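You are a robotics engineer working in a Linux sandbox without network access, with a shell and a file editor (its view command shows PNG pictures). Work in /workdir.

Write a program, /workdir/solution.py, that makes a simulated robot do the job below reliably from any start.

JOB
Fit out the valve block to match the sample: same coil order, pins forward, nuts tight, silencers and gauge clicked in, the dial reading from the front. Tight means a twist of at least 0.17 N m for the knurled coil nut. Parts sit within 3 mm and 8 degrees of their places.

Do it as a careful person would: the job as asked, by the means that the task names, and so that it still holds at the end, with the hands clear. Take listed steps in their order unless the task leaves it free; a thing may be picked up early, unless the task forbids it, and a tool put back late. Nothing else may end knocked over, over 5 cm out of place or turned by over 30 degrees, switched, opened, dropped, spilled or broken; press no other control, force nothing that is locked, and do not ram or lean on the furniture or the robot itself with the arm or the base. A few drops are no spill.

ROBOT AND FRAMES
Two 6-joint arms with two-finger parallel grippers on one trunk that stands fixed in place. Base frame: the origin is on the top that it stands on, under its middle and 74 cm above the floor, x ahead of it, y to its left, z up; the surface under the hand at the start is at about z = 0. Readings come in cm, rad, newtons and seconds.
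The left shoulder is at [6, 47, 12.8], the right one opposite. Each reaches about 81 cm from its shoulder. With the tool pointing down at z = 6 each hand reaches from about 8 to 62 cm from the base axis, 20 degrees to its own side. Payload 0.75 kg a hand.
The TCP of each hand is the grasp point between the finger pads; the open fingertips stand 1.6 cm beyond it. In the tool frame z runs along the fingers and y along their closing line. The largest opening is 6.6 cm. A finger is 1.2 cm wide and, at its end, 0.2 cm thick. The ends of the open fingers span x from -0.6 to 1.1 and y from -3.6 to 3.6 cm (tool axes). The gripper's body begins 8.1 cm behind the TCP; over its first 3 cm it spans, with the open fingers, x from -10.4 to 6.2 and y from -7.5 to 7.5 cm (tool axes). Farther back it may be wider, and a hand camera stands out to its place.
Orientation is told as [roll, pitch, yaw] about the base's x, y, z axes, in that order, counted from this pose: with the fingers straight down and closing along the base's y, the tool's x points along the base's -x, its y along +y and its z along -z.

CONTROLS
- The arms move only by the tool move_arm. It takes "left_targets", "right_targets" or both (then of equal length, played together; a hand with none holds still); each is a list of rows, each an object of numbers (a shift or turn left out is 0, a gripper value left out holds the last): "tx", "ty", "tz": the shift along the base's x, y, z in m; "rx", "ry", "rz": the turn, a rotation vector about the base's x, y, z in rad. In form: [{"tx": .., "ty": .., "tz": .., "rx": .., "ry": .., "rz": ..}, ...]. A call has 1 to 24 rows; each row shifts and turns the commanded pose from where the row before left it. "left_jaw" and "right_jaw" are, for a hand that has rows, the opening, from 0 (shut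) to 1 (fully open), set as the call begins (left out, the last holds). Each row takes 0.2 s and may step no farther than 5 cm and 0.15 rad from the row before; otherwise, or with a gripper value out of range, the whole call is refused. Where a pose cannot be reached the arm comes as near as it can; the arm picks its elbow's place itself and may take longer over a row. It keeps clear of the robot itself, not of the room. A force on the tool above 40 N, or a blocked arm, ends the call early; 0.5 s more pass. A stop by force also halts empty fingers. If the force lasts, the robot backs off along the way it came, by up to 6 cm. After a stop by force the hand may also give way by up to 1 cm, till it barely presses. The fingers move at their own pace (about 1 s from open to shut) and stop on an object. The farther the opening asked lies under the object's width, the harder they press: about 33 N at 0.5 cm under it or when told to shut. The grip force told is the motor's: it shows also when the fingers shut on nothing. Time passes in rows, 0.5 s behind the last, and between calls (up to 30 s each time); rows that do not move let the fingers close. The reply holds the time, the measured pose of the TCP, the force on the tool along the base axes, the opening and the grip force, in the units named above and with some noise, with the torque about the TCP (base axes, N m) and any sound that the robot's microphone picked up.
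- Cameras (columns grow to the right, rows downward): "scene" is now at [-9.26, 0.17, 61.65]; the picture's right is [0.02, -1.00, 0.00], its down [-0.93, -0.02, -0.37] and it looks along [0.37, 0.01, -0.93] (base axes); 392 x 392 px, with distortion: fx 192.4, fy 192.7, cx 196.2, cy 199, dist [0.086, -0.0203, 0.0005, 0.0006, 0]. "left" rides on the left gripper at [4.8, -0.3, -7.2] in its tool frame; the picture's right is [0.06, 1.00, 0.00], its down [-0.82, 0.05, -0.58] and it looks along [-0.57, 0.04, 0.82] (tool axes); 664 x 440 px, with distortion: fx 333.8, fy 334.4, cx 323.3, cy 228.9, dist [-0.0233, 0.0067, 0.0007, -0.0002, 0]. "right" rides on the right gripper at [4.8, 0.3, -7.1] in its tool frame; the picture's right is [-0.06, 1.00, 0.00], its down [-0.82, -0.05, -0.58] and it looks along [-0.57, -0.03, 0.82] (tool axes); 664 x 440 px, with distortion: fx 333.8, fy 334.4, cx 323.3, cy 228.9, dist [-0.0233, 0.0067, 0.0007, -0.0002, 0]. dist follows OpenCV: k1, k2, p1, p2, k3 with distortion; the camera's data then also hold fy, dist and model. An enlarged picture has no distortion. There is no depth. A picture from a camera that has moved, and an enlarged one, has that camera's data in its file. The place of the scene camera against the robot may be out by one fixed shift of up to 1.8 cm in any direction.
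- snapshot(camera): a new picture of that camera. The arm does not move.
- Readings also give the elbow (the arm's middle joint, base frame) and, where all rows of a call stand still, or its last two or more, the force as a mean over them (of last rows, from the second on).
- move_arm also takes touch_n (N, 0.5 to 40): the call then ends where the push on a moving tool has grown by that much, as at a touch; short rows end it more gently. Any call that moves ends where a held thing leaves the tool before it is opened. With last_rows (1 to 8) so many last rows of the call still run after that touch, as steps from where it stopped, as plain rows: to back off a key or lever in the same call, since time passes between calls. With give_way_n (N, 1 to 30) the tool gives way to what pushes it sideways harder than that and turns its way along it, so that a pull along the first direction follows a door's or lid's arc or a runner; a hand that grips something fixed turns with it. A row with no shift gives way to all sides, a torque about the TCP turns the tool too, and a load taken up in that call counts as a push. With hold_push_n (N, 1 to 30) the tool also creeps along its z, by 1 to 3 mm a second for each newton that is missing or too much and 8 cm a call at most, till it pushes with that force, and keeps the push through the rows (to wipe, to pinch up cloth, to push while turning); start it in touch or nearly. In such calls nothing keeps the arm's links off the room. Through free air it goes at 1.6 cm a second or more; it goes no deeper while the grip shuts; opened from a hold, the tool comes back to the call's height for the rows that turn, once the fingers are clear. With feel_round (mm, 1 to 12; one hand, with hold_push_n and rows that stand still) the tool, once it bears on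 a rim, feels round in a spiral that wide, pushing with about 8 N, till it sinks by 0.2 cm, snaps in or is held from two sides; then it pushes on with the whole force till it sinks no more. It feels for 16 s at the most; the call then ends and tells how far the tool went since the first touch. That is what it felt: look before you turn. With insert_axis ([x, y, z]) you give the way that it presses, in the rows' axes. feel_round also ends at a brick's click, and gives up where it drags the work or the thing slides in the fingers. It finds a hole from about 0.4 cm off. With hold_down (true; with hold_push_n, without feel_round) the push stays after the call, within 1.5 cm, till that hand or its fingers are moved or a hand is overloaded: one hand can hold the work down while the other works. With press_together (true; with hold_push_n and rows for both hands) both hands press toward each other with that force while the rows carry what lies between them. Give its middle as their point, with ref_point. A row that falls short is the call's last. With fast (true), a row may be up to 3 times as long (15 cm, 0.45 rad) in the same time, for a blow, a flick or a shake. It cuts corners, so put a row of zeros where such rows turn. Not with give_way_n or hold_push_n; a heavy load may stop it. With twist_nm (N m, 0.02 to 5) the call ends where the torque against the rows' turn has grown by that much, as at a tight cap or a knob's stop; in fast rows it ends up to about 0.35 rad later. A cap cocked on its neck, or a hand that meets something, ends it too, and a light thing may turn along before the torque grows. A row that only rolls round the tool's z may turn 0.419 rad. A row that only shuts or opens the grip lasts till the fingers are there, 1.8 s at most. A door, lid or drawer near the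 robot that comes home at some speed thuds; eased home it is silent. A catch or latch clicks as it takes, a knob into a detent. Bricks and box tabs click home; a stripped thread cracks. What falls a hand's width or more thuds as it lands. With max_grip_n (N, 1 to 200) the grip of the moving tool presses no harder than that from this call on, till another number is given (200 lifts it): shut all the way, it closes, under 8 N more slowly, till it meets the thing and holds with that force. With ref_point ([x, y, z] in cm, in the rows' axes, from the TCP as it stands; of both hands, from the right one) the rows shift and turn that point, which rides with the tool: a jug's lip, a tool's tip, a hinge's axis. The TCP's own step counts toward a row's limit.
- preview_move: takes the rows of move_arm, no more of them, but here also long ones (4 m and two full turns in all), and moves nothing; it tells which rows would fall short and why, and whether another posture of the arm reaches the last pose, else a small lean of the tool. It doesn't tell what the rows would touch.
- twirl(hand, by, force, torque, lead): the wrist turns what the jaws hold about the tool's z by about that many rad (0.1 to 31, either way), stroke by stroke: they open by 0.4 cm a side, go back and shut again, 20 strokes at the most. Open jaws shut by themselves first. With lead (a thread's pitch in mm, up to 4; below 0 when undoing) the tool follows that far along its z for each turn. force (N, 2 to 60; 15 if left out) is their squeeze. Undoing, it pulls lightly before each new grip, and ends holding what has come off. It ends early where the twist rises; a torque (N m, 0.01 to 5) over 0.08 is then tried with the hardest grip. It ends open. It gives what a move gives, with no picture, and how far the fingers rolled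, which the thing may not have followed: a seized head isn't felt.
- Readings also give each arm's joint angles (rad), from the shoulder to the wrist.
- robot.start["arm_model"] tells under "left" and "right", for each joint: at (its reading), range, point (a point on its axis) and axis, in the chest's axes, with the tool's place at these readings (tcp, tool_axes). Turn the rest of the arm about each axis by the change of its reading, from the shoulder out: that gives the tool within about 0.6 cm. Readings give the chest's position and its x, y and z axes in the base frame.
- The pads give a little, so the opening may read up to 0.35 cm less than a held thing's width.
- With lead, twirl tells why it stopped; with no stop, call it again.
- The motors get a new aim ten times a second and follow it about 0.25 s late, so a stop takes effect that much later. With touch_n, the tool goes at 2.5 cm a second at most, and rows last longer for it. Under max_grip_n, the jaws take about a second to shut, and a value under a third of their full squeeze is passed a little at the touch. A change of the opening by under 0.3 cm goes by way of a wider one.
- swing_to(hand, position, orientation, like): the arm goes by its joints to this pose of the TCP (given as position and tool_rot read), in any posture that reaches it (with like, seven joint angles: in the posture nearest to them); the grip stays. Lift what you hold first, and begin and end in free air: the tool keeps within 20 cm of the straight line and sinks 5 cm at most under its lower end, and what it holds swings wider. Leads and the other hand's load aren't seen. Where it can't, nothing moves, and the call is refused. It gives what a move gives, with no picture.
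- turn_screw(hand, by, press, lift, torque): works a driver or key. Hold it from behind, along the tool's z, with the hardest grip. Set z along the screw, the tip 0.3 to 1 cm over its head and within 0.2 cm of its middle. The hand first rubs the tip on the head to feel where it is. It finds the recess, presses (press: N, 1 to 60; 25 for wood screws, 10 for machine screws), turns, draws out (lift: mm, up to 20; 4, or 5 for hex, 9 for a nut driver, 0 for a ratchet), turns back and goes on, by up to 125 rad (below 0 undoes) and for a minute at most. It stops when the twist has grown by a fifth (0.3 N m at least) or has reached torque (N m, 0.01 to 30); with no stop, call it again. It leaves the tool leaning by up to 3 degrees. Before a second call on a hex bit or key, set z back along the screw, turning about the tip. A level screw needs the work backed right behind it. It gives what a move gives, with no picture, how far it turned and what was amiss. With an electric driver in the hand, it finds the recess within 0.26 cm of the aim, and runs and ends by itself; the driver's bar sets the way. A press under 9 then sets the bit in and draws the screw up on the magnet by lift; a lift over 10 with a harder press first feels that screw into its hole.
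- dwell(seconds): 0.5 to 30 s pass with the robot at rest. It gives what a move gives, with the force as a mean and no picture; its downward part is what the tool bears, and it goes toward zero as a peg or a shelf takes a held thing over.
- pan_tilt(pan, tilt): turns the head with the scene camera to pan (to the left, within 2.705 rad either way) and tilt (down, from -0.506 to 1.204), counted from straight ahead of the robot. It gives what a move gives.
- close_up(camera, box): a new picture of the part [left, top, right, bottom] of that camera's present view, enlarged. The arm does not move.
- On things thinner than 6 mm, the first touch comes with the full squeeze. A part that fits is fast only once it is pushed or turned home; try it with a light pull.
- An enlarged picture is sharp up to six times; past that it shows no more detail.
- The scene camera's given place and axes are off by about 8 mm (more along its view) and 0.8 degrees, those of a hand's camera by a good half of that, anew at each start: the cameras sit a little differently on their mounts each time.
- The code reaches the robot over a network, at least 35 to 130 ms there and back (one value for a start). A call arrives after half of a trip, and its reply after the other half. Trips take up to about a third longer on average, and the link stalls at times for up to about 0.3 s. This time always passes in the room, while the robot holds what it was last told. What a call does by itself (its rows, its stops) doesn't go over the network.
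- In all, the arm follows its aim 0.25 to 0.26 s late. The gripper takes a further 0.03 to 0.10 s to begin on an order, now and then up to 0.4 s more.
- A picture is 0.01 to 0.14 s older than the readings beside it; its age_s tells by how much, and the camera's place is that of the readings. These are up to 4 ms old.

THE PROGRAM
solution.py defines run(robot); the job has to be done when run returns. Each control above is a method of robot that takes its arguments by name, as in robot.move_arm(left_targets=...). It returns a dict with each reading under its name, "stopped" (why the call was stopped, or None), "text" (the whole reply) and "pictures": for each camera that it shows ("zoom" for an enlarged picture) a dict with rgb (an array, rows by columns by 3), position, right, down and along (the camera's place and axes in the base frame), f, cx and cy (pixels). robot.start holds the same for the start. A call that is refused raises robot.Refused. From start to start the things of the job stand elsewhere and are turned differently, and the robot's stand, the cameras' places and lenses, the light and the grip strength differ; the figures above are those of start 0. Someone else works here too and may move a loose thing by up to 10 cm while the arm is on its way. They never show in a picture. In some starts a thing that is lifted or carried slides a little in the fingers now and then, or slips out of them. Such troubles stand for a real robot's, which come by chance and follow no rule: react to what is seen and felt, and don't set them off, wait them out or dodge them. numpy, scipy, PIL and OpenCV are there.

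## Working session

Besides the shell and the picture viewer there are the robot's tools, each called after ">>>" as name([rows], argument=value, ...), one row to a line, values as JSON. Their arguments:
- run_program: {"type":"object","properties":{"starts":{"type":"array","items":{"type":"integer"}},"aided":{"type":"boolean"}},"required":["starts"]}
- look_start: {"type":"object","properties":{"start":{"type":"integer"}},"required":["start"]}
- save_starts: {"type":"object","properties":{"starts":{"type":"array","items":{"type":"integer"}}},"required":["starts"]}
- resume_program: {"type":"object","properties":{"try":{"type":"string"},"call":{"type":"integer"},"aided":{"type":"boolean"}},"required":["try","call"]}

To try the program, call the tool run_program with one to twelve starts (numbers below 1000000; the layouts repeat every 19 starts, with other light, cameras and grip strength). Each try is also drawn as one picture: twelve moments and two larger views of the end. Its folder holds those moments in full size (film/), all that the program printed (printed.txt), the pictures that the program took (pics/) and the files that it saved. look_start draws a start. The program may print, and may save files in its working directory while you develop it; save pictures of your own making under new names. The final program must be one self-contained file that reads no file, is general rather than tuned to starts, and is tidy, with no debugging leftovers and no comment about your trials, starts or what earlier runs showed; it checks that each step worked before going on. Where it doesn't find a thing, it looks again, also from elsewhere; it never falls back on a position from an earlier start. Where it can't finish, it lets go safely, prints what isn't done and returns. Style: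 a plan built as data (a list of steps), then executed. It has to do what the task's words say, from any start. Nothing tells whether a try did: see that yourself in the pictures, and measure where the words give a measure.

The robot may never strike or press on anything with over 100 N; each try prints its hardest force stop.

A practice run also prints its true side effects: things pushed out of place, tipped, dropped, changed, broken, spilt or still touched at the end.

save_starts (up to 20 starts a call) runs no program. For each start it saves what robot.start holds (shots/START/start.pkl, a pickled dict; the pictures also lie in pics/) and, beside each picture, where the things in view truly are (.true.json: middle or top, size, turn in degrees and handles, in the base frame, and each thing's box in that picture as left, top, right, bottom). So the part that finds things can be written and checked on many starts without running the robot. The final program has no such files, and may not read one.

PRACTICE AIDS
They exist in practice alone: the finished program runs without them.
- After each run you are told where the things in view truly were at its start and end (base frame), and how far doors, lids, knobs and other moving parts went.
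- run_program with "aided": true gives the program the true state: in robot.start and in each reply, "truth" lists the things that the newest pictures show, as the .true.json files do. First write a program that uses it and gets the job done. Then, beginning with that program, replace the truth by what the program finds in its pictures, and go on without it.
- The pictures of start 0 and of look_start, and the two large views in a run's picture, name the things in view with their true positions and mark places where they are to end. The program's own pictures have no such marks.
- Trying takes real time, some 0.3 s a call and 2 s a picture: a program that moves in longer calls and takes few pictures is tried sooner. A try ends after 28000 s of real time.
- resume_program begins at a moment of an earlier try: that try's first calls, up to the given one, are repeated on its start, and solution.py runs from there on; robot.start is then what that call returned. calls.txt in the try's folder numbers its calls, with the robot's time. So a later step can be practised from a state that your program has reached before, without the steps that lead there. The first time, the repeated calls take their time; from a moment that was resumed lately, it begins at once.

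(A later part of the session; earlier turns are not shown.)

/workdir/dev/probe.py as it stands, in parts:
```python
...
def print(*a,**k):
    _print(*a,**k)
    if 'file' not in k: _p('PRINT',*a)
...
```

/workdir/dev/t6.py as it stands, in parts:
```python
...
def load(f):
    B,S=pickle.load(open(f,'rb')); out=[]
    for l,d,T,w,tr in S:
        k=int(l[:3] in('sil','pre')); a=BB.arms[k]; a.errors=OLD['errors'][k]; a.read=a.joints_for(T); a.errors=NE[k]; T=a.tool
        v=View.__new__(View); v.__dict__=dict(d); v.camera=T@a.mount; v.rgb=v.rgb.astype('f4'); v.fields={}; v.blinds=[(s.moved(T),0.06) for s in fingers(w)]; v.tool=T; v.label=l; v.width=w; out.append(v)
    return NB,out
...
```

```bash
cd /workdir; cat src/i_job.py
```

```text
# ---------------------------------------------------------------------------- the job

Step = namedtuple("Step", "name action part seat after")
Load = namedtuple("Load", "arm part grip held origin")
NUT_OPENING, MOST_TURNS, TIGHT = 4.2, 11, 0.27
SEATED, STARTED = 0.22, 1.05
FEEL_AROUND = [(0, 0), (0, 0), (0.13, 0), (-0.13, 0), (0, 0.13), (0, -0.13),
               (0.16, 0.16), (-0.16, -0.16), (0.16, -0.16), (-0.16, 0.16)]


def faces_front(part, frame, seat):
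    return not part.has_front or abs(wrap(heading(frame) - heading(seat))) < np.radians(5.5)


class Job:
    """Carries the parts to the block and fastens them."""

    def __init__(self, robot):
        self.bench = Bench(robot)
        self.scene = Scene(self.bench)
        self.troubles = (Trouble, robot.Refused)
        self.load = None
        self.tried = []
        self.at_seat = False

    # ------------------------------------------------------------------------ looking

    @staticmethod
    def sight(arm, part, guess):
        """The pose of a part that should be near the guess; None if it is not."""
        score, frame = match_near(arm.look(apply(guess, part.shape.corners), 0.8), part, guess)
        return frame if score > 0.45 and norm(gap(guess, frame)[3:]) < 0.4 else None

    def sight_load(self, view):
        """Finds out how the part lies in the fingers now."""
        arm, part, grip, held, origin = self.load
        pivot = shift(*apply(held, grip.middle))

        def fit(angle, swing):
            guess = arm.tool @ pivot @ turn(y=angle) @ inverse(pivot) @ held
            return match_near(view, part, guess, (0.5, 0.1, 0.5, 0.01, swing, 0.01), arm.tool, is_upright(origin))

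        steady = fit(0, 0.004)
        swung = max((fit(angle, 0.16) for angle in (0, 0.2, -0.2, 0.4, -0.4)), key=lambda entry: entry[0])
        score, frame = swung if swung[0] > steady[0] + 0.1 else steady
        if score < 0.42:
            raise Trouble(f"the {part.name} is not to be seen in the fingers")
        self.load = self.load._replace(held=inverse(arm.tool) @ frame)

    def has_clicked(self):
        """Whether a stem has clicked in during this step and not come out since."""
        return "snap" in " ".join(self.bench.sounds).split("pop")[-1]

    def is_home(self, part, frame, seat, play):
        """Whether a part stands straight at its seat: clicked in, or no more than the play above it."""
        rise = frame[2, 3] - seat[2, 3]
        is_down = self.has_clicked() and abs(rise) < PORT_DEPTH if part.has_stem else -0.25 < rise < play
        return is_down and apart(frame, seat) < 0.25 and frame[2, 2] > 0.997

    def confirm(self, arm, step, play):
        """Checks that the part sits right, from where the hand is and else from above."""
        part, seat = step.part, self.bench.block @ step.seat
        for look in (functools.partial(self.sight, arm), self.scene.inspect):
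            frame = look(part, shift(z=(play - SEATED) / 2) @ seat)
            if frame is not None and self.is_home(part, frame, seat, play) and faces_front(part, frame, seat):
                return
        raise Trouble(f"the {part.name} does not sit right")

    # ------------------------------------------------------------------------ carrying

    def close_on(self, part, frame, move):
        """Brings the fingers round the part, looking on the way, and shuts them."""
        arm = move.arm
        self.bench.go(arm, raised(frame @ move.grasp))
        arm.grip(opening_for(move.grip, frame))
        for back in (BACK_OFF, 1.0, 0.0):
            target = frame @ move.grasp @ shift(z=-back)
            arm.glide(target)
            if norm(gap(arm.tool, target)[:3]) > 0.8:
                raise Trouble(f"something is in the way to the {part.name}")
            frame = self.sight(arm, part, frame)
            if frame is None:
                raise Trouble(f"the {part.name} is no longer where it was")
        arm.settle(frame @ move.grasp, within=0.07, leeway=0.15)
        arm.grip(0)
        if abs(arm.width + 0.1 - move.grip.width) > 0.3:
            raise Trouble(f"the fingers did not close on the {part.name}")
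        held = inverse(arm.tool) @ frame
        self.load = Load(arm, part, move.grip, shift(y=-apply(held, move.grip.middle)[1]) @ held, frame)

    def holds(self):
        return self.load is not None and self.load.arm.width > self.load.grip.width - 0.6

    def entry(self, goal):
        """How far above the goal the held part meets its hole or its tube."""
        if self.load.part.has_stem:
            return PORT_DEPTH * is_upright(goal)
        place = inverse(self.bench.block) @ goal
        return max(TUBE_TOP - place[2, 3], 0) * any(apart(place, tube) < 1 for tube in TUBES)

    def aim(self, goal):
        """Holds the part over the goal and looks at both. Gives the goal as the hand sees it."""
        arm, part, held, entry = self.load.arm, self.load.part, self.load.held, self.entry(goal)
        arm.glide(shift(z=entry + (4.0 if part is GAUGE else 2.2)) @ goal @ inverse(held))
        if not self.holds():
            raise Trouble(f"the {part.name} slipped out of the fingers")
        view = arm.look(np.vstack([apply(arm.tool @ held, part.shape.corners), apply(goal, circle(4, entry))]), 0.8)
        self.sight_load(view)
        hiding = solids_of(self.scene.fitted + [Thing(part, arm.tool @ self.load.held)])
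        view.blinds += [(solid, 0.15) for solid in hiding]
        fit = Fit(BLOCK, [view], self.bench.block, [0.15] * 3 + [0.004] * 3, 0.25)
        return fit.pose @ inverse(self.bench.block) @ goal if fit.support > 0.7 and fit.count > 15 else goal

    def put(self, goal):
        """Lowers the part until it has entered its hole or tube. Gives the tool's pose for the goal."""
        arm, entry = self.load.arm, self.entry(goal)
        self.bench.go(arm, lifted(shift(z=entry + 2.2) @ goal @ inverse(self.load.held)))
        for offset in FEEL_AROUND:
            seated = self.aim(goal) @ inverse(self.load.held)
            seated = shift(*(turn(z=heading(seated))[:2, :2] @ offset)) @ seated
            arm.glide(shift(z=entry + 0.45) @ seated, 0.6)
            if entry < 0.5:
                return seated
            arm.settle(shift(z=entry + 0.45) @ seated, self.load.held[:3, 3])
            for depth in (0.8, 1.1):
                arm.glide(shift(z=entry - depth) @ seated, 0.3, free=False)
                if gap(seated, arm.tool)[2] < entry - min(0.45, 0.22 * entry):
                    return seated
                if arm.force[2] > 9:
                    break
        raise Trouble(f"the {self.load.part.name} does not go into its place")

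    def set_down(self, goal):
        """Puts the part at the goal and lets go once it rests. A stem is left loose in its hole."""
        arm, seated = self.load.arm, self.put(goal)
        for depth in () if self.load.part.has_stem and is_upright(goal) else (0.1, 0.4):
            arm.glide(shift(z=-depth) @ seated, 0.5, free=False)
            if gap(seated, arm.tool)[2] < 0.1 or arm.force[2] > 8:
                break
        self.let_go(arm)

    def let_go(self, arm):
        self.load = None
        arm.grip(arm.opening)
        if arm.tool[2, 3] < TRAVEL_HEIGHT - 1:
            with contextlib.suppress(Stopped):
                arm.withdraw(backed(arm.tool), 0.8)
            self.bench.rise(arm)

    def fetch(self, step, play):
        """Takes a part so that it can go to its seat, and gives that move; None if it is there already."""
        part, seat = step.part, self.bench.block @ step.seat
        frame = self.scene.inspect(part, shift(z=0.5) @ seat) if self.at_seat else None
        self.at_seat = False
        frame = self.scene.find(part) if frame is None else frame
        for _ in range(5):
            if self.is_home(part, frame, seat, play):
                self.at_seat = True
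                if faces_front(part, frame, seat):
                    return None
                if part is GAUGE:
                    return self.turn_gauge(step, frame)
            move = Planner(self.scene, part, seat, self.tried).next_move(frame)
            self.tried += [frame @ move.grasp, move.goal @ move.grasp]
            self.close_on(part, frame, move)
            move.arm.withdraw(shift(z=2.5) @ move.arm.tool, 0.6)
            if move.stage == TO_SEAT:
                self.at_seat = True
                return move
            self.set_down(move.goal)
            self.tried.pop()
            frame = self.scene.inspect(part, move.goal)
            if frame is None:
                break
        raise Trouble(f"the {part.name} does not get to its place")

    def recover(self):
        """Sets down what is held, gets the hands clear and forgets where the loose parts were."""
        if self.holds():
            try:
                self.set_down(self.load.origin)
            except self.troubles as trouble:
                print(f"While putting a part back: {trouble}")
        if self.holds():
            arm, self.load = self.load.arm, None
            with contextlib.suppress(Stopped):
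                arm.glide(shift(z=2 - arm.tool[2, 3]) @ arm.tool, 0.3, free=False, touch_n=14)
        self.scene.loose = []
        for arm in self.bench.arms:
            self.let_go(arm)

    # ------------------------------------------------------------------------ the steps

    def slide_on(self, step):
        move = self.fetch(step, SEATED)
        if move:
            self.set_down(move.goal)
            self.confirm(move.arm, step, SEATED)

    def screw_on(self, step):
        move = self.fetch(step, STARTED)
        if move:
            self.put(move.goal)
            self.let_go(move.arm)
            self.confirm(move.arm, step, STARTED)
        self.confirm(self.tighten(self.bench.block @ step.seat), step, SEATED)

    @staticmethod
    def free_roll(arm):
        """The readings between which the last joint can turn where the tool is."""
        free = []
        for end in (-2.8, 2.8):
            for angle in np.linspace(end, arm.read[5], 8):
                if arm.can_follow([np.linspace(arm.read, np.r_[arm.read[:5], angle], 20)]):
                    break
            free.append(angle)
        return free

    def tighten(self, seat):
        """Runs the nut down stroke by stroke and twists it tight. Gives the arm that did it."""
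        grip = NUT.grips[0]
        axis = shift(*seat[:3, 3]) @ shift(z=grip.middle[2] + grip.short + 0.15)
        tools = [(arm, axis @ spin @ DOWN) for arm in self.bench.arms for spin in SPINS]
        for arm, tool in easiest_first(tools, NUT_OPENING, self.scene.fixed):
            if self.bench.can_go(arm, raised(tool), tool):
                break
        else:
            raise Trouble("neither hand reaches the nut")
        self.bench.go(arm, raised(tool))
        arm.grip(NUT_OPENING)
        arm.glide(tool, 0.8)
        clockwise = int(np.sign(arm.chain.axes[5] @ arm.chain.tool[:3, 2]))
        first, last = self.free_roll(arm)[::clockwise]

        def take_hold(force):
            arm.roll(first)
            arm.settle(axis @ turn(z=heading(arm.tool @ DOWN)) @ DOWN, within=0.06, leeway=0.22)
            arm.grip(0, force)
            if abs(arm.width + 0.07 - grip.width) > 0.2:
                raise Trouble("the fingers did not close on the nut")

        for _ in range(int(MOST_TURNS * 2 * np.pi / max(abs(last - first), 1.0))):
            take_hold(15)
            try:
                arm.roll(last, 0.3, twist_nm=0.09)
                resists = arm.twist > 0.13
            except Stopped:
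                resists = True
            arm.grip(NUT_OPENING)
            if resists:
                take_hold(28)
                for _ in range(8):
                    arm.roll(arm.command[5] + 0.07 * clockwise)
                    if arm.twist >= TIGHT:
                        self.let_go(arm)
                        return arm
                arm.grip(NUT_OPENING)
        raise Trouble("the nut does not get tight")

    def click_in(self, step):
        move = self.fetch(step, SEATED)
        if not move:
            return
        arm = move.arm
        self.bench.sounds.clear()
        seated = self.put(move.goal)
        for depth in np.arange(0, 1.6, 0.25):
            if self.has_clicked() or arm.force[2] > 22:
                break
            arm.glide(shift(z=-depth) @ seated, 0.3, free=False)
        self.let_go(arm)
        if not self.has_clicked():
            raise Trouble(f"the {step.part.name} has not clicked in")
        self.confirm(arm, step, SEATED)

    def turn_gauge(self, step, frame):
        """Turns the gauge in its port until the dial reads from the front."""
        seat = self.bench.block @ step.seat
        batch = list(grasps(GAUGE, frame, GAUGE.grips, LEANS[0]))
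        move = Planner(self.scene, GAUGE, seat, []).choose(frame, batch, [seat], TO_SEAT)
        if not move:
            raise Trouble("neither hand can turn the gauge")
        self.close_on(GAUGE, frame, move)
        held, self.load = self.load.held, None
        move.arm.roll(move.arm.joints_for(seat @ inverse(held))[5], 0.15)
        self.let_go(move.arm)
        self.confirm(move.arm, step, SEATED)

    def perform(self, step):
        """Tries a step until it has worked, a few times at most."""
        self.tried, self.at_seat = [], False
        self.bench.sounds.clear()
        for attempt in range(6):
            try:
                if attempt:
                    self.recover()
                step.action(self, step)
                self.scene.fitted.append(Thing(step.part, self.bench.block @ step.seat))
                return True
            except self.troubles as trouble:
                print(f"{step.name}: {trouble}")
        self.stand_down()
        return False

    def stand_down(self):
        """Lets go of everything and parks the hands."""
        try:
            self.recover()
            for arm in self.bench.arms:
                self.bench.park(arm)
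        except self.troubles as trouble:
            print(f"While getting the hands clear: {trouble}")


def make_plan(coils):
    sides = ("left", "middle", "right")
    plan = [Step(f"{side} coil on", Job.slide_on, part, seat, None)
            for side, part, seat in zip(sides, coils, COIL_SEATS)]
    plan += [Step(f"{side} nut tight", Job.screw_on, NUT, seat, f"{side} coil on")
             for side, seat in zip(sides, NUT_SEATS)]
    return plan + [Step("left silencer in", Job.click_in, SILENCER, PORT_SEATS[0], None),
                   Step("right silencer in", Job.click_in, SILENCER, PORT_SEATS[2], None),
                   Step("gauge in", Job.click_in, GAUGE, PORT_SEATS[1], None)]


def run(robot):
    job = Job(robot)
    undone = []
    try:
        plan = make_plan(job.scene.explore())
    except job.troubles as trouble:
        plan, undone = [], [f"the whole job, as {trouble}"]
    for step in plan:
        if step.after in undone or not job.perform(step):
            undone.append(step.name)
    job.stand_down()
    print("Not done: " + ", ".join(undone) if undone else "Done.")
```

```bash
cd /workdir; cat src/f_bench.py src/g_scene.py
```

```text
# ---------------------------------------------------------------------------- the bench

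TRAVEL_HEIGHT, BACK_OFF, ROOM_BEHIND_BLOCK = 14.5, 3.0, 26.5
SURVEY_TILES = [(x, y) for x in (27, -2, 56) for y in (0, 29, -29)]
CALIBRATION_VIEWS = [(0, 0, 0), (0, 0.25, 0), (0.7, 0, 0.2), (1.5, 0, 0), (2.3, -0.15, 0), (3.1, 0, 0),
                     (-2.3, 0.15, 0), (-1.5, 0, 0), (-0.7, 0, -0.2), (0, -0.25, 0)]


class Bench:
    """The two arms, the head camera and where the block is."""

    def __init__(self, robot):
        self.robot = robot
        self.sounds = []
        self.arms = [Arm(robot, side, self.sounds) for side in ("left", "right")]
        self.block = None
        self.sightings = []
        self.head_error = np.eye(4)
        self.head = None

    @staticmethod
    def rise(arm):
        if arm.tool[2, 3] < TRAVEL_HEIGHT - 1:
            arm.withdraw(shift(z=TRAVEL_HEIGHT - arm.tool[2, 3]) @ arm.tool, 2.0)

    def park(self, arm):
        place = shift(*arm.chain.foot + (25, 0), 28) @ DOWN
        if norm(gap(arm.tool, place)[:3]) > 3:
            self.rise(arm)
            arm.travel(place)

    def make_way(self, arm):
        for other in self.arms:
            if other is not arm:
                self.park(other)
        self.rise(arm)

    def is_off_wall(self, tool):
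        """Whether the gripper's body can turn there without nearing the wall behind the block."""
        return self.block is None or apply(inverse(self.block) @ tool, (0, 0, -10))[0] < ROOM_BEHIND_BLOCK

    def can_go(self, arm, *tools):
        if not all(self.is_off_wall(tool) and arm.reaches(tool) for tool in tools):
            return False
        self.make_way(arm)
        return arm.can_visit(*tools)

    def go(self, arm, tool):
        """Takes a hand to a pose high above the bench, with the other one out of the way."""
        self.make_way(arm)
        arm.travel(tool)

    def head_view(self, x, y, half=18.0):
        """An enlarged view of a square of the bench with the head camera."""
        if self.head is None:
            self.robot.pan_tilt(pan=0.0, tilt=1.2)
            self.head = self.robot.snapshot(camera="scene")["pictures"]["scene"]
        whole = View(self.head)
        flat = (whole.project(box((x - half, x + half), (y - half, y + half), (0, 4)).corners) - whole.centre)
        square = (flat ** 2).sum(1, keepdims=True) / whole.focal ** 2
        pixels = whole.centre + flat * np.polyval([self.head["dist"][1], self.head["dist"][0], 1], square)
        frame = np.r_[pixels.min(0), pixels.max(0)].clip(0, np.tile(whole.size, 2)).round().astype(int)
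        picture = self.robot.close_up(camera="scene", box=frame.tolist())["pictures"]["zoom"]
        return View(picture, self.head_error @ told_camera(picture))

    def overview(self):
        """Views of the whole bench with the head camera."""
        for arm in self.arms:
            self.park(arm)
        for x, y in SURVEY_TILES:
            yield self.head_view(x, y)

    def other_views(self):
        """Views from high above with the hands' cameras, from the middle of the bench outward."""
        places = itertools.product((24, 10, 37, -4), (38, 19, 0, -19, -38))
        for x, y in sorted(places, key=lambda place: np.hypot(place[0] - 20, place[1])):
            for arm, yaw in itertools.product(self.arms, (0, np.pi)):
                camera = shift(x, y, 36) @ turn(z=yaw + np.pi / 2) @ DOWN
                tool = camera @ shift(y=4) @ turn(x=-0.25) @ inverse(arm.mount)
                if self.can_go(arm, tool):
                    self.go(arm, tool)
                    yield arm.look((x, y, 0), 16)
                    break

    def locate_block(self):
        for arm in self.arms:
            self.park(arm)
        for view in itertools.chain([self.head_view(20, 0)], self.overview(), self.other_views()):
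            fit = find_block(view)
            if fit and fit.count > 100:
                place = view.meet_level(view.project(fit.pose[:3, 3]), BLOCK_HEIGHT)
                self.block = shift(*place) @ turn(z=heading(fit.pose))
                return
        raise Trouble("the valve block is not to be seen")

    def align_head(self):
        """Learns from the block how the head camera's place is off."""
        for arm in self.arms:
            self.park(arm)
        for half in (18, 14, 22):
            fit = find_block(self.head_view(*self.block[:2, 3], half))
            if fit and fit.count > 100 and fit.support > 0.75:
                self.head_error = self.block @ inverse(levelled(fit.pose))
                return

    def viewpoint(self, arm, yaw, pitch, roll):
        """A pose so turned that looks at the block, leaning outward if the arm needs that; else None."""
        aim = apply(self.block, (3.0, 0, 2.5))
        outward = np.r_[aim[:2] - arm.chain.foot, 0]
        for lean in (0, 0.2, 0.4):
            attitude = (turn(*lean * np.cross(outward, (0, 0, 1)) / norm(outward))
                        @ turn(z=-yaw * np.sign(arm.chain.foot[1])) @ turn(roll, pitch, 0) @ DOWN)
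            tool = shift(*aim - apply(attitude @ arm.mount, (0, -3.5, 18.0))) @ attitude
            if self.can_go(arm, tool):
                return tool
        return None

    def calibrate(self, arm):
        """Looks at the block from all round, to learn how the arm's readings and camera are off."""
        used = []
        for attempt, angles in itertools.product(range(2), CALIBRATION_VIEWS):
            tool = None if angles in used or (attempt and len(used) > 7) else self.viewpoint(arm, *angles)
            if tool is None:
                continue
            self.go(arm, tool)
            view = arm.look(apply(self.block, np.vstack(BLOCK.marks)[:, :3]), 1.2 if len(used) > 1 else 3.5)
            fit = find_block(view, self.block)
            if fit and fit.count > 80 and fit.support > 0.82:
                used.append(angles)
                self.sightings.append((arm, arm.read, view, fit))
                self.adjust()
        if len(used) < 5:
            raise Trouble(f"the {arm.side} hand does not see the block well enough")

    def adjust(self):
        """Finds the block's pose and the arms' errors that explain all sightings best."""
        noise = np.diag(np.square([0.012] * 3 + [0.0008] * 3))
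        weights = [np.linalg.cholesky(np.linalg.inv(np.linalg.inv(fit.information + np.eye(6)) + noise)).T
                   for *_, fit in self.sightings]
        spread = np.tile([0.03] * 6 + [0.45] * 3 + [0.007] * 3 + [0.12] * 3 + [0.003] * 3, 2)

        def unpack(values):
            return shift(values[0], values[1], BLOCK_HEIGHT) @ turn(z=values[2]), values[3:].reshape(2, -1)

        def residuals(values):
            block, errors = unpack(values)
            found = [values[3:] / spread, (values[:2] - self.block[:2, 3]) / 2.0]
            for (arm, read, view, fit), weight in zip(self.sightings, weights):
                own = errors[self.arms.index(arm)]
                camera = arm.true_tool(read, own) @ arm.true_mount(own)
                miss = weight @ to_vector(inverse(fit.pose) @ view.camera @ inverse(camera) @ block)
                found.append(miss / (1 + (norm(miss) / 6) ** 2) ** 0.25)
            return np.concatenate(found)

        start = np.r_[self.block[:2, 3], heading(self.block), self.arms[0].errors, self.arms[1].errors]
        result = least_squares(residuals, start, x_scale=np.r_[1, 1, 0.03, spread], max_nfev=12)
        self.block, errors = unpack(result.x)
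        for arm, values in zip(self.arms, errors):
            arm.errors = values


# ---------------------------------------------------------------------------- what stands where

def backed(tool):
    return tool @ shift(z=-BACK_OFF)


def lifted(tool):
    return shift(z=max(TRAVEL_HEIGHT - tool[2, 3], 0)) @ tool


def raised(tool):
    """The tool drawn back along its fingers and lifted to the height for travel."""
    return lifted(backed(tool))


def strain(arm, tool, opening, obstacles, floor=0.0):
    """How awkward a pose of the tool is; infinite where it is out of reach or lacks room."""
    points = apply(tool, hand_at(opening).points)
    if tool[2, 2] > -0.5 or points[:, 2].min() < floor + 0.1:
        return np.inf
    room = hand_at(opening).room(tool, obstacles)
    joints = arm.posture(tool) if room > 0.1 else None
    if joints is None or not (arm.reaches(raised(tool)) and arm.reaches(lifted(tool))):
        return np.inf
    low = points[norm(points - tool[:3, 3]) > 6, 2].min()
    return (2 * max(1 - room, 0) + max(3 - low, 0) + 3 * norm(tool[:2, 2])
            + 0.1 * joints[5] ** 2 + 2 * max(1.2 - joints[2], 0))


def easiest_first(tools, opening, obstacles):
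    """Of these pairs of arm and pose, those that have room and are within reach."""
    rated = [(strain(arm, tool, opening, Shape(obstacles)), arm, tool) for arm, tool in tools]
    return [entry[1:] for entry in sorted(rated, key=lambda entry: entry[0]) if entry[0] < np.inf]


class Scene:
    """What is known about the things on the bench."""

    def __init__(self, bench):
        self.bench = bench
        self.kinds = [NUT, SILENCER, GAUGE]
        self.fixed = [POLE] + [ARM_BASE.moved(shift(*arm.chain.foot)) for arm in bench.arms]
        self.sample = []
        self.valves = []
        self.tubes = []
        self.boards = []
        self.fitted = []
        self.loose = []
        self.disturbed = set()

    def explore(self):
        """Finds the block, calibrates the arms and reads the sample. Gives its coils in their order."""
        bench = self.bench
        bench.locate_block()
        for arm in bench.arms:
            bench.calibrate(arm)
        bench.align_head()
        views = list(self.overview())
        sample, colours = self.read_sample(views)
        self.sample = [solid.moved(sample) for solid in SAMPLE_ROOM]
        self.tubes = [TUBE.moved(bench.block @ tube) for tube in TUBES]
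        self.valves = [solid.moved(bench.block) for solid in BLOCK.solids]
        self.fixed += self.sample + self.tubes + self.valves + [BLOCK_BODY.moved(bench.block)]
        for arm in bench.arms:
            arm.hurdles = self.sample
        coils = [coil(colour) for colour in colours]
        self.kinds += coils
        self.survey(views)
        return coils

    def overview(self):
        """Views of the whole bench with the head camera. Notes where the kit board lies."""
        views = list(self.bench.overview())
        self.boards = [board for view in views for board in find_boards(view)]
        yield from views

    def read_sample(self, views):
        """The sample's pose and the colours of its coils."""
        for batch in itertools.chain([views], ([view] for view in self.bench.other_views())):
            samples = [find_sample(seen, gauge) for view in batch for likeness, gauge in find_parts(view, GAUGE)
                       if likeness > 0.42 for seen in (view, self.bench.head_view(*gauge[:2, 3], 14))]
            best = max(samples, key=lambda entry: entry[0], default=[0])
            if best[0] > 0.54:
                return best[1:]
        raise Trouble("the sample is not to be seen")

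    def survey(self, views, missing=None):
        """Renews the list of loose parts where the views show the bench. A missing kind may lie anyhow."""
        found, kept = [], self.loose
        taken = [(solid, 0) for solid in self.sample + self.valves + self.tubes]
        taken += [(solid, 0.6) for solid in solids_of(self.fitted)]
        for view in views:
            kept = [thing for thing in kept if not view.holds(
                view.project(apply(thing.frame, thing.part.shape.corners)), 0.05 * view.size[1]).all()]
            for part in self.kinds:
                for likeness, frame in find_parts(view, part, tumbled=part is missing):
                    behind = view.meet_level(view.project(apply(frame, part.eye)), 0)[None]
                    hidden = any(solid.hides(view.camera[:3, 3], behind, margin)[0] for solid, margin in taken)
                    if likeness > (0.4 if part is missing else 0.48) and not hidden:
                        found.append(Thing(part, frame, likeness))
        self.loose = []
        for thing in sorted(found + kept, key=lambda thing: -thing.likeness):
            if all(overlap(thing, other) < 0.2 for other in self.loose):
                self.loose.append(thing)

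    def find(self, part):
        """The pose of such a part as a hand's camera sees it from close by."""
        for views in itertools.chain([None, self.overview()], ([view] for view in self.bench.other_views())):
            if views:
                self.disturbed.add(part)
                self.survey(views, part)
            for guess in [thing for thing in self.loose if thing.part is part][:4]:
                self.loose = [thing for thing in self.loose if thing is not guess]
                frame = self.inspect(part, guess.frame)
                if frame is not None:
                    return frame
        raise Trouble(f"no {part.name} is to be found")

    def close_views(self, part, guess):
        """Views of a part's place from above, each from another side."""
        middle = apply(guess, part.eye)
        above = shift(*middle[:2], TRAVEL_HEIGHT + 1) @ turn(z=heading(guess) * part.has_front)
        tools = [(arm, above @ spin @ turn(y=lean) @ DOWN)
                 for arm in self.bench.arms for spin in SPINS[::2] for lean in (0, 0.3)]
        cameras = []
        for arm, tool in easiest_first(tools, 3.0, self.fixed):
            if all(apart(tool @ arm.mount, camera) > 6 for camera in cameras) and self.bench.can_go(arm, tool):
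                self.bench.go(arm, tool)
                view = arm.look(middle, 6.5)
                view.blinds += [(solid, 0.25) for solid in self.valves + solids_of(self.fitted)]
                view.blinds += [(solid, -0.5) for solid in self.sample]
                cameras.append(view.camera)
                yield view

    def is_sunk(self, part, frame):
        """Whether a part that does not stand upright would reach into the block or the bench."""
        corners = apply(inverse(self.bench.block) @ frame, part.shape.corners)
        return not is_upright(frame) and min(BLOCK_BODY.distance(corners).min(), part.lowest(frame)) < -0.6

    def inspect(self, part, guess):
        """The pose of such a part near the guess, or None. It is no longer listed as loose."""
        looks = self.close_views(part, guess)
        views = list(itertools.islice(looks, 1))
        if not views:
            return None
        score, frame = (0, guess) if part in self.disturbed else identify(views, part, guess, False)
        if score < 0.64 or not is_upright(frame):
            views += itertools.islice(looks, 1)
            score, frame = identify(views, part, guess, True)
        if score < 0.52 or self.is_sunk(part, frame):
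            return None
        self.survey(views[-1:])
        self.loose = [thing for thing in self.loose if overlap(Thing(part, frame), thing) < 0.2]
        return frame
```

```bash
cd /workdir; cat src/a_geometry.py; cat dev/lib.py; cat dev/probe.py; ls shots | tr '\n' ' '; ls runs | tail -15
```

```text
"""Fits out the valve block like the sample: coils, coil nuts, silencers and gauge.

Lengths are in cm, angles in rad, and a pose is a 4 x 4 matrix. The block's frame has its origin
on the middle port, x toward the valves, y to the left as seen from the front and z up.
"""
import contextlib
import functools
import itertools
from collections import namedtuple

import cv2
import numpy as np
from scipy.optimize import least_squares
from scipy.spatial import ConvexHull
from scipy.spatial.transform import Rotation


class Trouble(Exception):
    """A step did not work out."""


class Stopped(Trouble):
    """A move ended early."""


# ---------------------------------------------------------------------------- poses

def pose(rotation=None, position=(0, 0, 0)):
    result = np.eye(4)
    result[:3, 3] = position
    if rotation is not None:
        result[:3, :3] = rotation
    return result


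def shift(x=0.0, y=0.0, z=0.0):
    return pose(None, (x, y, z))


def turn(x=0.0, y=0.0, z=0.0):
    """The turn about the origin by a rotation vector."""
    return pose(cv2.Rodrigues(np.array([x, y, z], float))[0])


def from_vector(vector):
    """The pose for a shift followed by a rotation vector."""
    return shift(*vector[:3]) @ turn(*vector[3:])


def to_vector(frame):
    return np.r_[frame[:3, 3], Rotation.from_matrix(frame[:3, :3]).as_rotvec()]


def gap(start, end):
    """The shift and the turn that lead from one pose to another, in the outer axes."""
    return np.r_[end[:3, 3] - start[:3, 3], to_vector(end @ inverse(start))[3:]]


def inverse(frame):
    return pose(frame[:3, :3].T, -frame[:3, :3].T @ frame[:3, 3])


def apply(frame, points):
    return np.asarray(points, float) @ frame[:3, :3].T + frame[:3, 3]


def from_axes(axes, position):
    left, _, right = np.linalg.svd(np.array(axes, float).T)
    return pose(left @ right, position)


def heading(frame):
    return np.arctan2(frame[1, 0], frame[0, 0])


def levelled(frame):
    return shift(*frame[:3, 3]) @ turn(z=heading(frame))


def is_upright(frame):
    return frame[2, 2] > 0.97


def apart(first, second):
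    """The level distance between two poses."""
    return norm(first[:2, 3] - second[:2, 3])


def wrap(angle):
    return (angle + np.pi) % (2 * np.pi) - np.pi


def norm(vector):
    return np.linalg.norm(vector, axis=-1)


DOWN = turn(y=np.pi)
SPINS = [turn(z=index * np.pi / 8) for index in range(16)]


import glob,os
exec(''.join(open(f).read() for f in sorted(glob.glob('/workdir/src/[a-z]_*.py'))))
np.set_printoptions(precision=3,suppress=True,linewidth=200)
def undist(p):
    if 'dist' not in p: return p
    K=np.array([[p['f'],0,p['cx']],[0,p['fy'],p['cy']],[0,0,1.]]);N=K.copy();N[1,1]=p['f']
    mx,my=cv2.initUndistortRectifyMap(K,np.array(p['dist'],float),None,N,p['rgb'].shape[1::-1],cv2.CV_32FC1)
    q={k:v for k,v in p.items() if k not in('dist','fy')}; q['rgb']=cv2.remap(p['rgb'],mx,my,cv2.INTER_CUBIC); return q
def draw(view,items,crop=None,scale=1,size=None):
    """items: (shape,pose)"""
    im=view.rgb.clip(0,255).astype(np.uint8)[...,::-1]
    o=np.zeros(2)
    if crop is not None:
        c=view.project(crop[0]); r=crop[1]*view.scale(crop[0]); scale=(size or 300)/(2*r); o=c-r
        im=cv2.warpAffine(im,np.array([[scale,0,-o[0]*scale],[0,scale,-o[1]*scale]]),(size or 300,)*2,flags=cv2.INTER_CUBIC)
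    else: im=cv2.warpAffine(im,np.array([[scale,0,0],[0,scale,0.]]),tuple((view.size*scale).astype(int)),flags=cv2.INTER_CUBIC)
    im=im.copy()
    for sh,T in items:
        rows=sh.edges(T,view)
        if not len(rows): continue
        n,t,g=find_edges(view,T,rows,2.0); uv=view.project(apply(T,rows[:,:3]))
        for u,tt,gg in zip(uv,t,g):
            ok=gg and norm(u-tt)<1.2
            cv2.circle(im,tuple(np.int32(np.round((u-o)*scale*16))),20,(0,255,255) if ok else (255,0,255),-1,cv2.LINE_AA,4)
    return im


# development wrapper: logs calls, prints traces; appended after the sources
import pickle,traceback,sys,time
np.set_printoptions(precision=2,suppress=True,linewidth=200)
def _strip(r):
    r=dict(r)
    if not r.get('pictures'): r.pop('truth',None)
    if 'pictures' in r: r['pictures']={c:{k:v for k,v in p.items() if k!='rgb'} for c,p in r['pictures'].items()}
    return r
_SKIP=('stops so far','left_','right_','chest','clock','head pan','truth','left joints','right joints')
_out=open('trace.txt','w') if '_QUIET' not in globals() else sys.stdout
def _p(*a): print(len(_L.log),*a,file=_out,flush=True)
class _Logged:
    def __init__(s,robot): s._r=robot; s.start=robot.start; s.Refused=robot.Refused; s.log=[]
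    def __getattr__(s,name):
        f=getattr(s._r,name)
        def call(**k):
            try: r=f(**k)
            except s.Refused as e: _p('   REFUSED',name,e); raise
            s.log.append((name,k,_strip(r)))
            if name not in('close_up','snapshot','preview_move'):
                x=[l[:170] for l in r['text'].split('\n') if not l.startswith(_SKIP) and l.strip()]
                if x: _p('   TEXT',name,x)
            return r
        return call
_D=np.array([1,1,1,57.3,57.3,57.3])
def _short(x):
    if isinstance(x,np.ndarray) and x.shape==(4,4): return ' '.join(str(to_vector(x if x[2,2]>-0.5 else x@DOWN)*_D).split())
    if isinstance(x,Part): return x.name
    if isinstance(x,Arm): return x.side
    if isinstance(x,Step): return x.name
    if isinstance(x,Grip): return 'w%.2f'%x.width
    if isinstance(x,(tuple,list)): return '('+', '.join(map(_short,x))+')'
    if isinstance(x,float): return '%.2f'%x
    if isinstance(x,(View,Job,Bench,Scene)): return ''
    if isinstance(x,np.ndarray): return ' '.join(str(x).split())
    return str(x)
def _wrap(cls,name,before=False):
    f=cls.__dict__[name]; static=isinstance(f,staticmethod); f=getattr(cls,name)
    def g(*a,**k):
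        if before: _p(name,_short(a[1:]),'cpu %.0f'%time.process_time())
        try: r=f(*a,**k)
        except Trouble as t: _p(' ',name,'TROUBLE',t); raise
        if not before: _p(' ',name,_short(a[1:3]),'->',_short(r))
        return r
    setattr(cls,name,staticmethod(g) if static else g)
for _n in ('sight','free_roll'): _wrap(Job,_n)
_wrap(Scene,'inspect'); _wrap(Planner,'next_move')
_wrap(Job,'perform',True); _wrap(Job,'recover',True)
_match=match_near; _M=[]
def match_near(*a,**k):
    r=_match(*a,**k); _M.append(r); return r
_id=identify
def identify(v,p,g,t):
    r=_id(v,p,g,t); _p('    identify',p.name,len(v),t,'%.2f'%r[0],_short(r[1]),'up',_short(r[1][2,:3])); return r
_si=Job.sight
def _sight(arm,part,guess):
    _M.clear(); r=_si(arm,part,guess); _p('      score %.2f'%_M[0][0]); return r
Job.sight=staticmethod(_sight)
_sl=Job.sight_load
def _sight_load(s,view):
    old=s.load.held; _M.clear()
    try: _sl(s,view)
    finally: _p('    load',s.load.part.name,'like %.2f swung %.2f'%(_M[0][0],max(m[0] for m in _M[1:])),'held',_short(DOWN@s.load.held),'change',_short(gap(old,s.load.held)*_D))
Job.sight_load=_sight_load
_aim=Job.aim
def _a(s,goal):
    r=_aim(s,goal); _p('    aim',_short(gap(goal,r)*_D)); return r
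Job.aim=_a
_cf=Job.confirm
def _c(s,arm,step,h):
    _M.clear()
    try: _cf(s,arm,step,h)
    finally:
        if _M: _p('    confirm %.2f'%_M[0][0],_short(gap(s.bench.block@step.seat,_M[0][1])*_D))
Job.confirm=_c
_gl=Arm.glide
def _g(s,target,pace=1.0,free=True,**k):
    _gl(s,target,pace,free,**k)
    if not free: _p('      push to z %.2f off'%target[2,3],_short(gap(target,s.tool)[:3]),'F',_short(s.force),'w',s.width)
Arm.glide=_g
_rl=Arm.roll
def _r(s,angle,*a,**k):
    try: _rl(s,angle,*a,**k)
    finally:
        if s.width<2.5: _p('      roll %.2f tw'%s.read[5],s.twist,'at',_short(s.tool[:3,3]))
Arm.roll=_r
_print=print
def print(*a,**k):
    _print(*a,**k)
    if 'file' not in k: _p('PRINT',*a)
_survey=Scene.survey
def _sv(s,v,m=None):
    _survey(s,v,m); _p('  survey',' '.join('%s%.0f(%.0f,%.0f%s)'%(p.name[:3],100*l,f[0,3],f[1,3],'' if f[2,2]>.9 else ' L') for p,f,l in s.loose))
Scene.survey=_sv
_prep=Scene.explore; _state={}
def _pr(s):
    r=_prep(s); _state.update(block=s.bench.block,errors=[a.errors for a in s.bench.arms],k=len(_L.log),head_error=s.bench.head_error,tones=[c.tone for c in r],sample=[x.corners for x in s.sample],boards=[x.corners for x in s.boards]); _p('boards',[_short(np.r_[x.corners.min(0)[:2],x.corners.max(0)[:2]]) for x in s.boards]); _p('block',_short(s.bench.block),len(s.bench.sightings)); return r
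Scene.explore=_pr
_run=run
def run(robot):
    global _L
    _L=_Logged(robot); t0=time.time()
    try: _run(_L)
    except Exception: traceback.print_exc(file=sys.stdout)
    print('calls',len(_L.log),'real %.0f cpu %.0f'%(time.time()-t0,time.process_time()))
    pickle.dump(dict(start=_strip(robot.start),log=_L.log,state=_state),open('log.pkl','wb'))
0 1 10 11 12 13 14 15 16 17 18 2 3 4 5 6 7 8 9 024_start126
024_start145
024_start164
025_start190
025_start195
025_start199
025_start201
025_start202
025_start203
025_start204
025_start205
025_start206
025_start207
025_start208
025_start221
```

```bash
cd /workdir; ls runs/025_start195; cat runs/025_start195/printed.txt; python - <<'E'
import pickle
d=pickle.load(open('runs/025_start195/log.pkl','rb'))['start']
for k in d:
    if k.startswith(('left','right')): print(k,d[k])
print(d['arm_model']['right'])
E
```

```text
film
film.png
log.pkl
pics
printed.txt
solution.py
trace.txt
Traceback (most recent call last):
  File "solution.py", line 1827, in run
    try: _run(_L)
         ~~~~^^^^
  File "solution.py", line 1712, in run
    job = Job(robot)
  File "solution.py", line 1404, in __init__
    self.bench = Bench(robot)
                 ~~~~~^^^^^^^
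  File "solution.py", line 949, in __init__
    self.arms = [Arm(robot, side, self.sounds) for side in ("left", "right")]
                 ~~~^^^^^^^^^^^^^^^^^^^^^^^^^^
  File "solution.py", line 716, in __init__
    self.note(start)
    ~~~~~~~~~^^^^^^^
  File "solution.py", line 728, in note
    self.read = self.chain.solve(told, np.array(reply[self.side + "_joint angles"])[JOINTS])
                ~~~~~~~~~~~~~~~~^^^^^^^^^^^^^^^^^^^^^^^^^^^^^^^^^^^^^^^^^^^^^^^^^^^^^^^^^^^^
  File "solution.py", line 706, in solve
    raise Trouble("a pose is out of reach")
<run_path>.Trouble: a pose is out of reach
calls 0 real 0 cpu 1
left_position [30.82, 28.3, 31.18]
left_tool_rot [0.009, 0.009, -0.002]
left_wrist_force [-0.1, 0.3, 0.6]
left_wrist_torque [0.0, -0.01, -0.02]
left_gripper_width 6.59
left_grasp_force 0.1
left_joint angles [0.646, -0.117, 0.0, 1.424, -0.002, 1.848, 0.644]
left_elbow [7.9, 45.6, 43.27]
right_position [28.85, -1.37, 24.94]
right_tool_rot [-0.016, 0.007, 0.005]
right_wrist_force [-0.3, -0.3, 0.4]
right_wrist_torque [-0.1, 0.03, -0.02]
right_gripper_width 6.59
right_grasp_force 0.1
right_joint angles [1.107, 0.801, 0.0, 0.225, 0.0, 2.131, 1.101]
right_elbow [17.49, -24.01, 29.41]
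{'at': [1.10689, 0.80128, 0.0, 0.22585, 0.00035, 2.1314, 1.10183], 'range': [[-3.05433, 3.05433], [-1.81514, 1.22173], [0.0, 0.0], [0.03491, 3.10669], [-3.05433, 3.05433], [-1.8326, 2.19911], [-3.05433, 3.05433]], 'point': [[6.0, -47.0, -4.8], [6.0, -47.0, 0.0], [6.0, -47.0, 0.0], [17.5, -24.02, 16.6], [25.16, -8.72, 26.94], [28.99, -1.06, 32.12], [28.9, -1.22, 21.64]], 'axis': [[0.0, 0.0, 1.0], [-0.8943, 0.4475, 0.0], [0.0, 0.0, 0.0], [-0.8943, 0.4475, 0.0], [0.383, 0.7653, 0.5173], [-0.8944, 0.4474, 0.0003], [-0.0078, -0.0151, -0.9999]], 'slides': [False, False, False, False, False, False, False], 'tcp': [28.84, -1.37, 12.15], 'tool_axes': [[-1.0, -0.0043, 0.0071], [-0.0045, 0.9999, -0.0151], [-0.007, -0.0151, -0.9999]]}
```

>>> save_starts(starts=[195,500,501,502,503,504,505,506,507,508,509,510,511,512,513,514,515,516,517,518])

```text
shots/195: start.pkl, pics/000_scene.true.json, pics/000_right.true.json, pics/000_left.true.json
shots/500: start.pkl, pics/000_scene.true.json, pics/000_right.true.json, pics/000_left.true.json
shots/501: start.pkl, pics/000_scene.true.json, pics/000_right.true.json, pics/000_left.true.json
shots/502: start.pkl, pics/000_scene.true.json, pics/000_right.true.json, pics/000_left.true.json
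shots/503: start.pkl, pics/000_scene.true.json, pics/000_right.true.json, pics/000_left.true.json
shots/504: start.pkl, pics/000_scene.true.json, pics/000_right.true.json, pics/000_left.true.json
shots/505: start.pkl, pics/000_scene.true.json, pics/000_right.true.json, pics/000_left.true.json
shots/506: start.pkl, pics/000_scene.true.json, pics/000_right.true.json, pics/000_left.true.json
shots/507: start.pkl, pics/000_scene.true.json, pics/000_right.true.json, pics/000_left.true.json
shots/508: start.pkl, pics/000_scene.true.json, pics/000_right.true.json, pics/000_left.true.json
shots/509: start.pkl, pics/000_scene.true.json, pics/000_right.true.json, pics/000_left.true.json
shots/510: start.pkl, pics/000_scene.true.json, pics/000_right.true.json, pics/000_left.true.json
shots/511: start.pkl, pics/000_scene.true.json, pics/000_right.true.json, pics/000_left.true.json
shots/512: start.pkl, pics/000_scene.true.json, pics/000_right.true.json, pics/000_left.true.json
shots/513: start.pkl, pics/000_scene.true.json, pics/000_right.true.json, pics/000_left.true.json
shots/514: start.pkl, pics/000_scene.true.json, pics/000_right.true.json, pics/000_left.true.json
shots/515: start.pkl, pics/000_scene.true.json, pics/000_right.true.json, pics/000_left.true.json
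shots/516: start.pkl, pics/000_scene.true.json, pics/000_right.true.json, pics/000_left.true.json
shots/517: start.pkl, pics/000_scene.true.json, pics/000_right.true.json, pics/000_left.true.json
shots/518: start.pkl, pics/000_scene.true.json, pics/000_right.true.json, pics/000_left.true.json
```

```bash
cd /workdir; python - <<'E'
import pickle,glob
for s in sorted(int(p.split('/')[1]) for p in glob.glob('shots/*/start.pkl')):
    d=pickle.load(open(f'shots/{s}/start.pkl','rb'))
    print(s,s%19,d['left_position'],d['left_joint angles'][3],d['left_joint angles'][5],d['right_position'],d['right_joint angles'][3],d['right_joint angles'][5], d['arm_model']['left']['point'][0])
E
```

```text
0 0 [36.69, 24.78, 25.16] 1.396 1.682 [33.71, -10.43, 25.03] 0.951 1.815 [6.0, 47.0, -4.8]
1 1 [40.84, 38.54, 27.49] 1.389 1.747 [34.97, -5.01, 24.95] 0.248 2.121 [6.0, 47.0, -4.8]
2 2 [28.61, 20.83, 31.49] 1.269 1.88 [30.07, -46.97, 32.51] 1.585 1.902 [6.0, 47.0, -4.8]
3 3 [32.25, 35.92, 25.24] 1.744 1.646 [30.04, -46.99, 32.5] 1.587 1.902 [6.0, 47.0, -4.8]
4 4 [29.57, 19.39, 29.65] 1.278 1.829 [33.49, -10.97, 25.0] 0.99 1.799 [6.0, 47.0, -4.8]
5 5 [35.61, 28.29, 25.25] 1.515 1.658 [28.83, -1.6, 24.99] 0.335 2.079 [6.0, 47.0, -4.8]
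6 6 [29.99, 29.23, 33.81] 1.344 1.941 [30.06, -47.03, 32.49] 1.587 1.901 [6.0, 47.0, -4.8]
7 7 [36.67, 38.48, 27.99] 1.531 1.74 [30.06, -46.93, 32.52] 1.587 1.901 [6.0, 47.0, -4.8]
8 8 [40.49, 44.47, 27.98] 1.424 1.754 [30.1, -46.96, 32.53] 1.585 1.901 [6.0, 47.0, -4.8]
9 9 [37.01, 39.58, 25.18] 1.632 1.648 [30.07, -46.97, 32.52] 1.587 1.901 [6.0, 47.0, -4.8]
10 10 [27.98, 38.25, 28.46] 1.765 1.77 [30.06, -46.93, 32.49] 1.587 1.901 [6.0, 47.0, -4.8]
11 11 [37.92, 30.02, 25.18] 1.468 1.667 [28.82, -1.45, 24.97] 0.265 2.114 [6.0, 47.0, -4.8]
12 12 [30.71, 33.86, 29.6] 1.595 1.792 [30.08, -46.97, 32.53] 1.587 1.901 [6.0, 47.0, -4.8]
13 13 [32.62, 13.47, 25.11] 1.147 1.749 [32.0, -14.86, 25.08] 1.229 1.724 [6.0, 47.0, -4.8]
14 14 [24.98, 33.63, 36.46] 1.424 2.04 [30.08, -47.02, 32.49] 1.587 1.901 [6.0, 47.0, -4.8]
15 15 [31.84, 15.2, 27.75] 1.133 1.815 [33.84, -10.02, 25.06] 0.922 1.826 [6.0, 47.0, -4.8]
16 16 [28.75, 2.25, 24.97] 0.492 2.005 [32.71, -26.02, 28.78] 1.417 1.777 [6.0, 47.0, -4.8]
17 17 [32.15, 14.54, 25.15] 1.21 1.73 [33.64, -10.53, 25.01] 0.962 1.81 [6.0, 47.0, -4.8]
18 18 [37.68, 31.04, 25.19] 1.496 1.665 [28.72, -3.18, 25.0] 0.625 1.946 [6.0, 47.0, -4.8]
195 5 [30.82, 28.3, 31.18] 1.424 1.848 [28.85, -1.37, 24.94] 0.225 2.131 [6.0, 47.0, -4.8]
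500 6 [38.33, 44.41, 27.58] 1.522 1.731 [30.04, -47.03, 32.52] 1.587 1.901 [6.0, 47.0, -4.8]
501 7 [33.27, 43.02, 29.5] 1.613 1.789 [30.08, -46.95, 32.53] 1.587 1.901 [6.0, 47.0, -4.8]
502 8 [39.99, 44.52, 25.22] 1.55 1.656 [30.09, -46.97, 32.54] 1.585 1.901 [6.0, 47.0, -4.8]
503 9 [38.73, 41.2, 25.19] 1.583 1.653 [30.07, -46.98, 32.54] 1.587 1.901 [6.0, 47.0, -4.8]
504 10 [27.0, 40.15, 33.04] 1.614 1.929 [30.06, -46.91, 32.5] 1.587 1.901 [6.0, 47.0, -4.8]
505 11 [31.94, 27.04, 25.22] 1.6 1.649 [28.6, -3.82, 25.01] 0.698 1.916 [6.0, 47.0, -4.8]
506 12 [30.39, 33.51, 30.28] 1.571 1.813 [30.07, -46.99, 32.54] 1.587 1.901 [6.0, 47.0, -4.8]
507 13 [31.24, 16.51, 25.18] 1.316 1.7 [26.93, -10.37, 28.78] 1.009 1.878 [6.0, 47.0, -4.8]
508 14 [32.93, 50.25, 29.07] 1.642 1.777 [30.07, -47.01, 32.52] 1.587 1.901 [6.0, 47.0, -4.8]
509 15 [31.4, 16.1, 25.17] 1.295 1.707 [33.31, -11.53, 25.04] 1.031 1.784 [6.0, 47.0, -4.8]
510 16 [39.62, 47.04, 28.16] 1.454 1.756 [34.37, -35.82, 28.73] 1.546 1.765 [6.0, 47.0, -4.8]
511 17 [31.29, 16.38, 25.15] 1.311 1.702 [32.89, -12.57, 25.09] 1.1 1.761 [6.0, 47.0, -4.8]
512 18 [29.4, 19.69, 28.95] 1.326 1.798 [28.69, -3.45, 24.97] 0.661 1.93 [6.0, 47.0, -4.8]
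513 0 [28.47, 21.05, 31.94] 1.26 1.892 [33.32, -11.57, 25.03] 1.03 1.787 [6.0, 47.0, -4.8]
514 1 [34.54, 28.01, 25.15] 1.545 1.656 [30.06, -47.03, 32.51] 1.587 1.901 [6.0, 47.0, -4.8]
515 2 [33.4, 30.67, 25.27] 1.63 1.648 [28.85, -1.35, 24.97] 0.258 2.114 [6.0, 47.0, -4.8]
516 3 [32.2, 49.28, 30.95] 1.59 1.841 [30.04, -46.98, 32.5] 1.587 1.902 [6.0, 47.0, -4.8]
517 4 [37.92, 28.07, 25.14] 1.428 1.677 [34.94, -5.3, 25.0] 0.363 2.066 [6.0, 47.0, -4.8]
518 5 [37.31, 28.62, 25.19] 1.463 1.669 [34.89, -5.52, 25.0] 0.424 2.037 [6.0, 47.0, -4.8]
```

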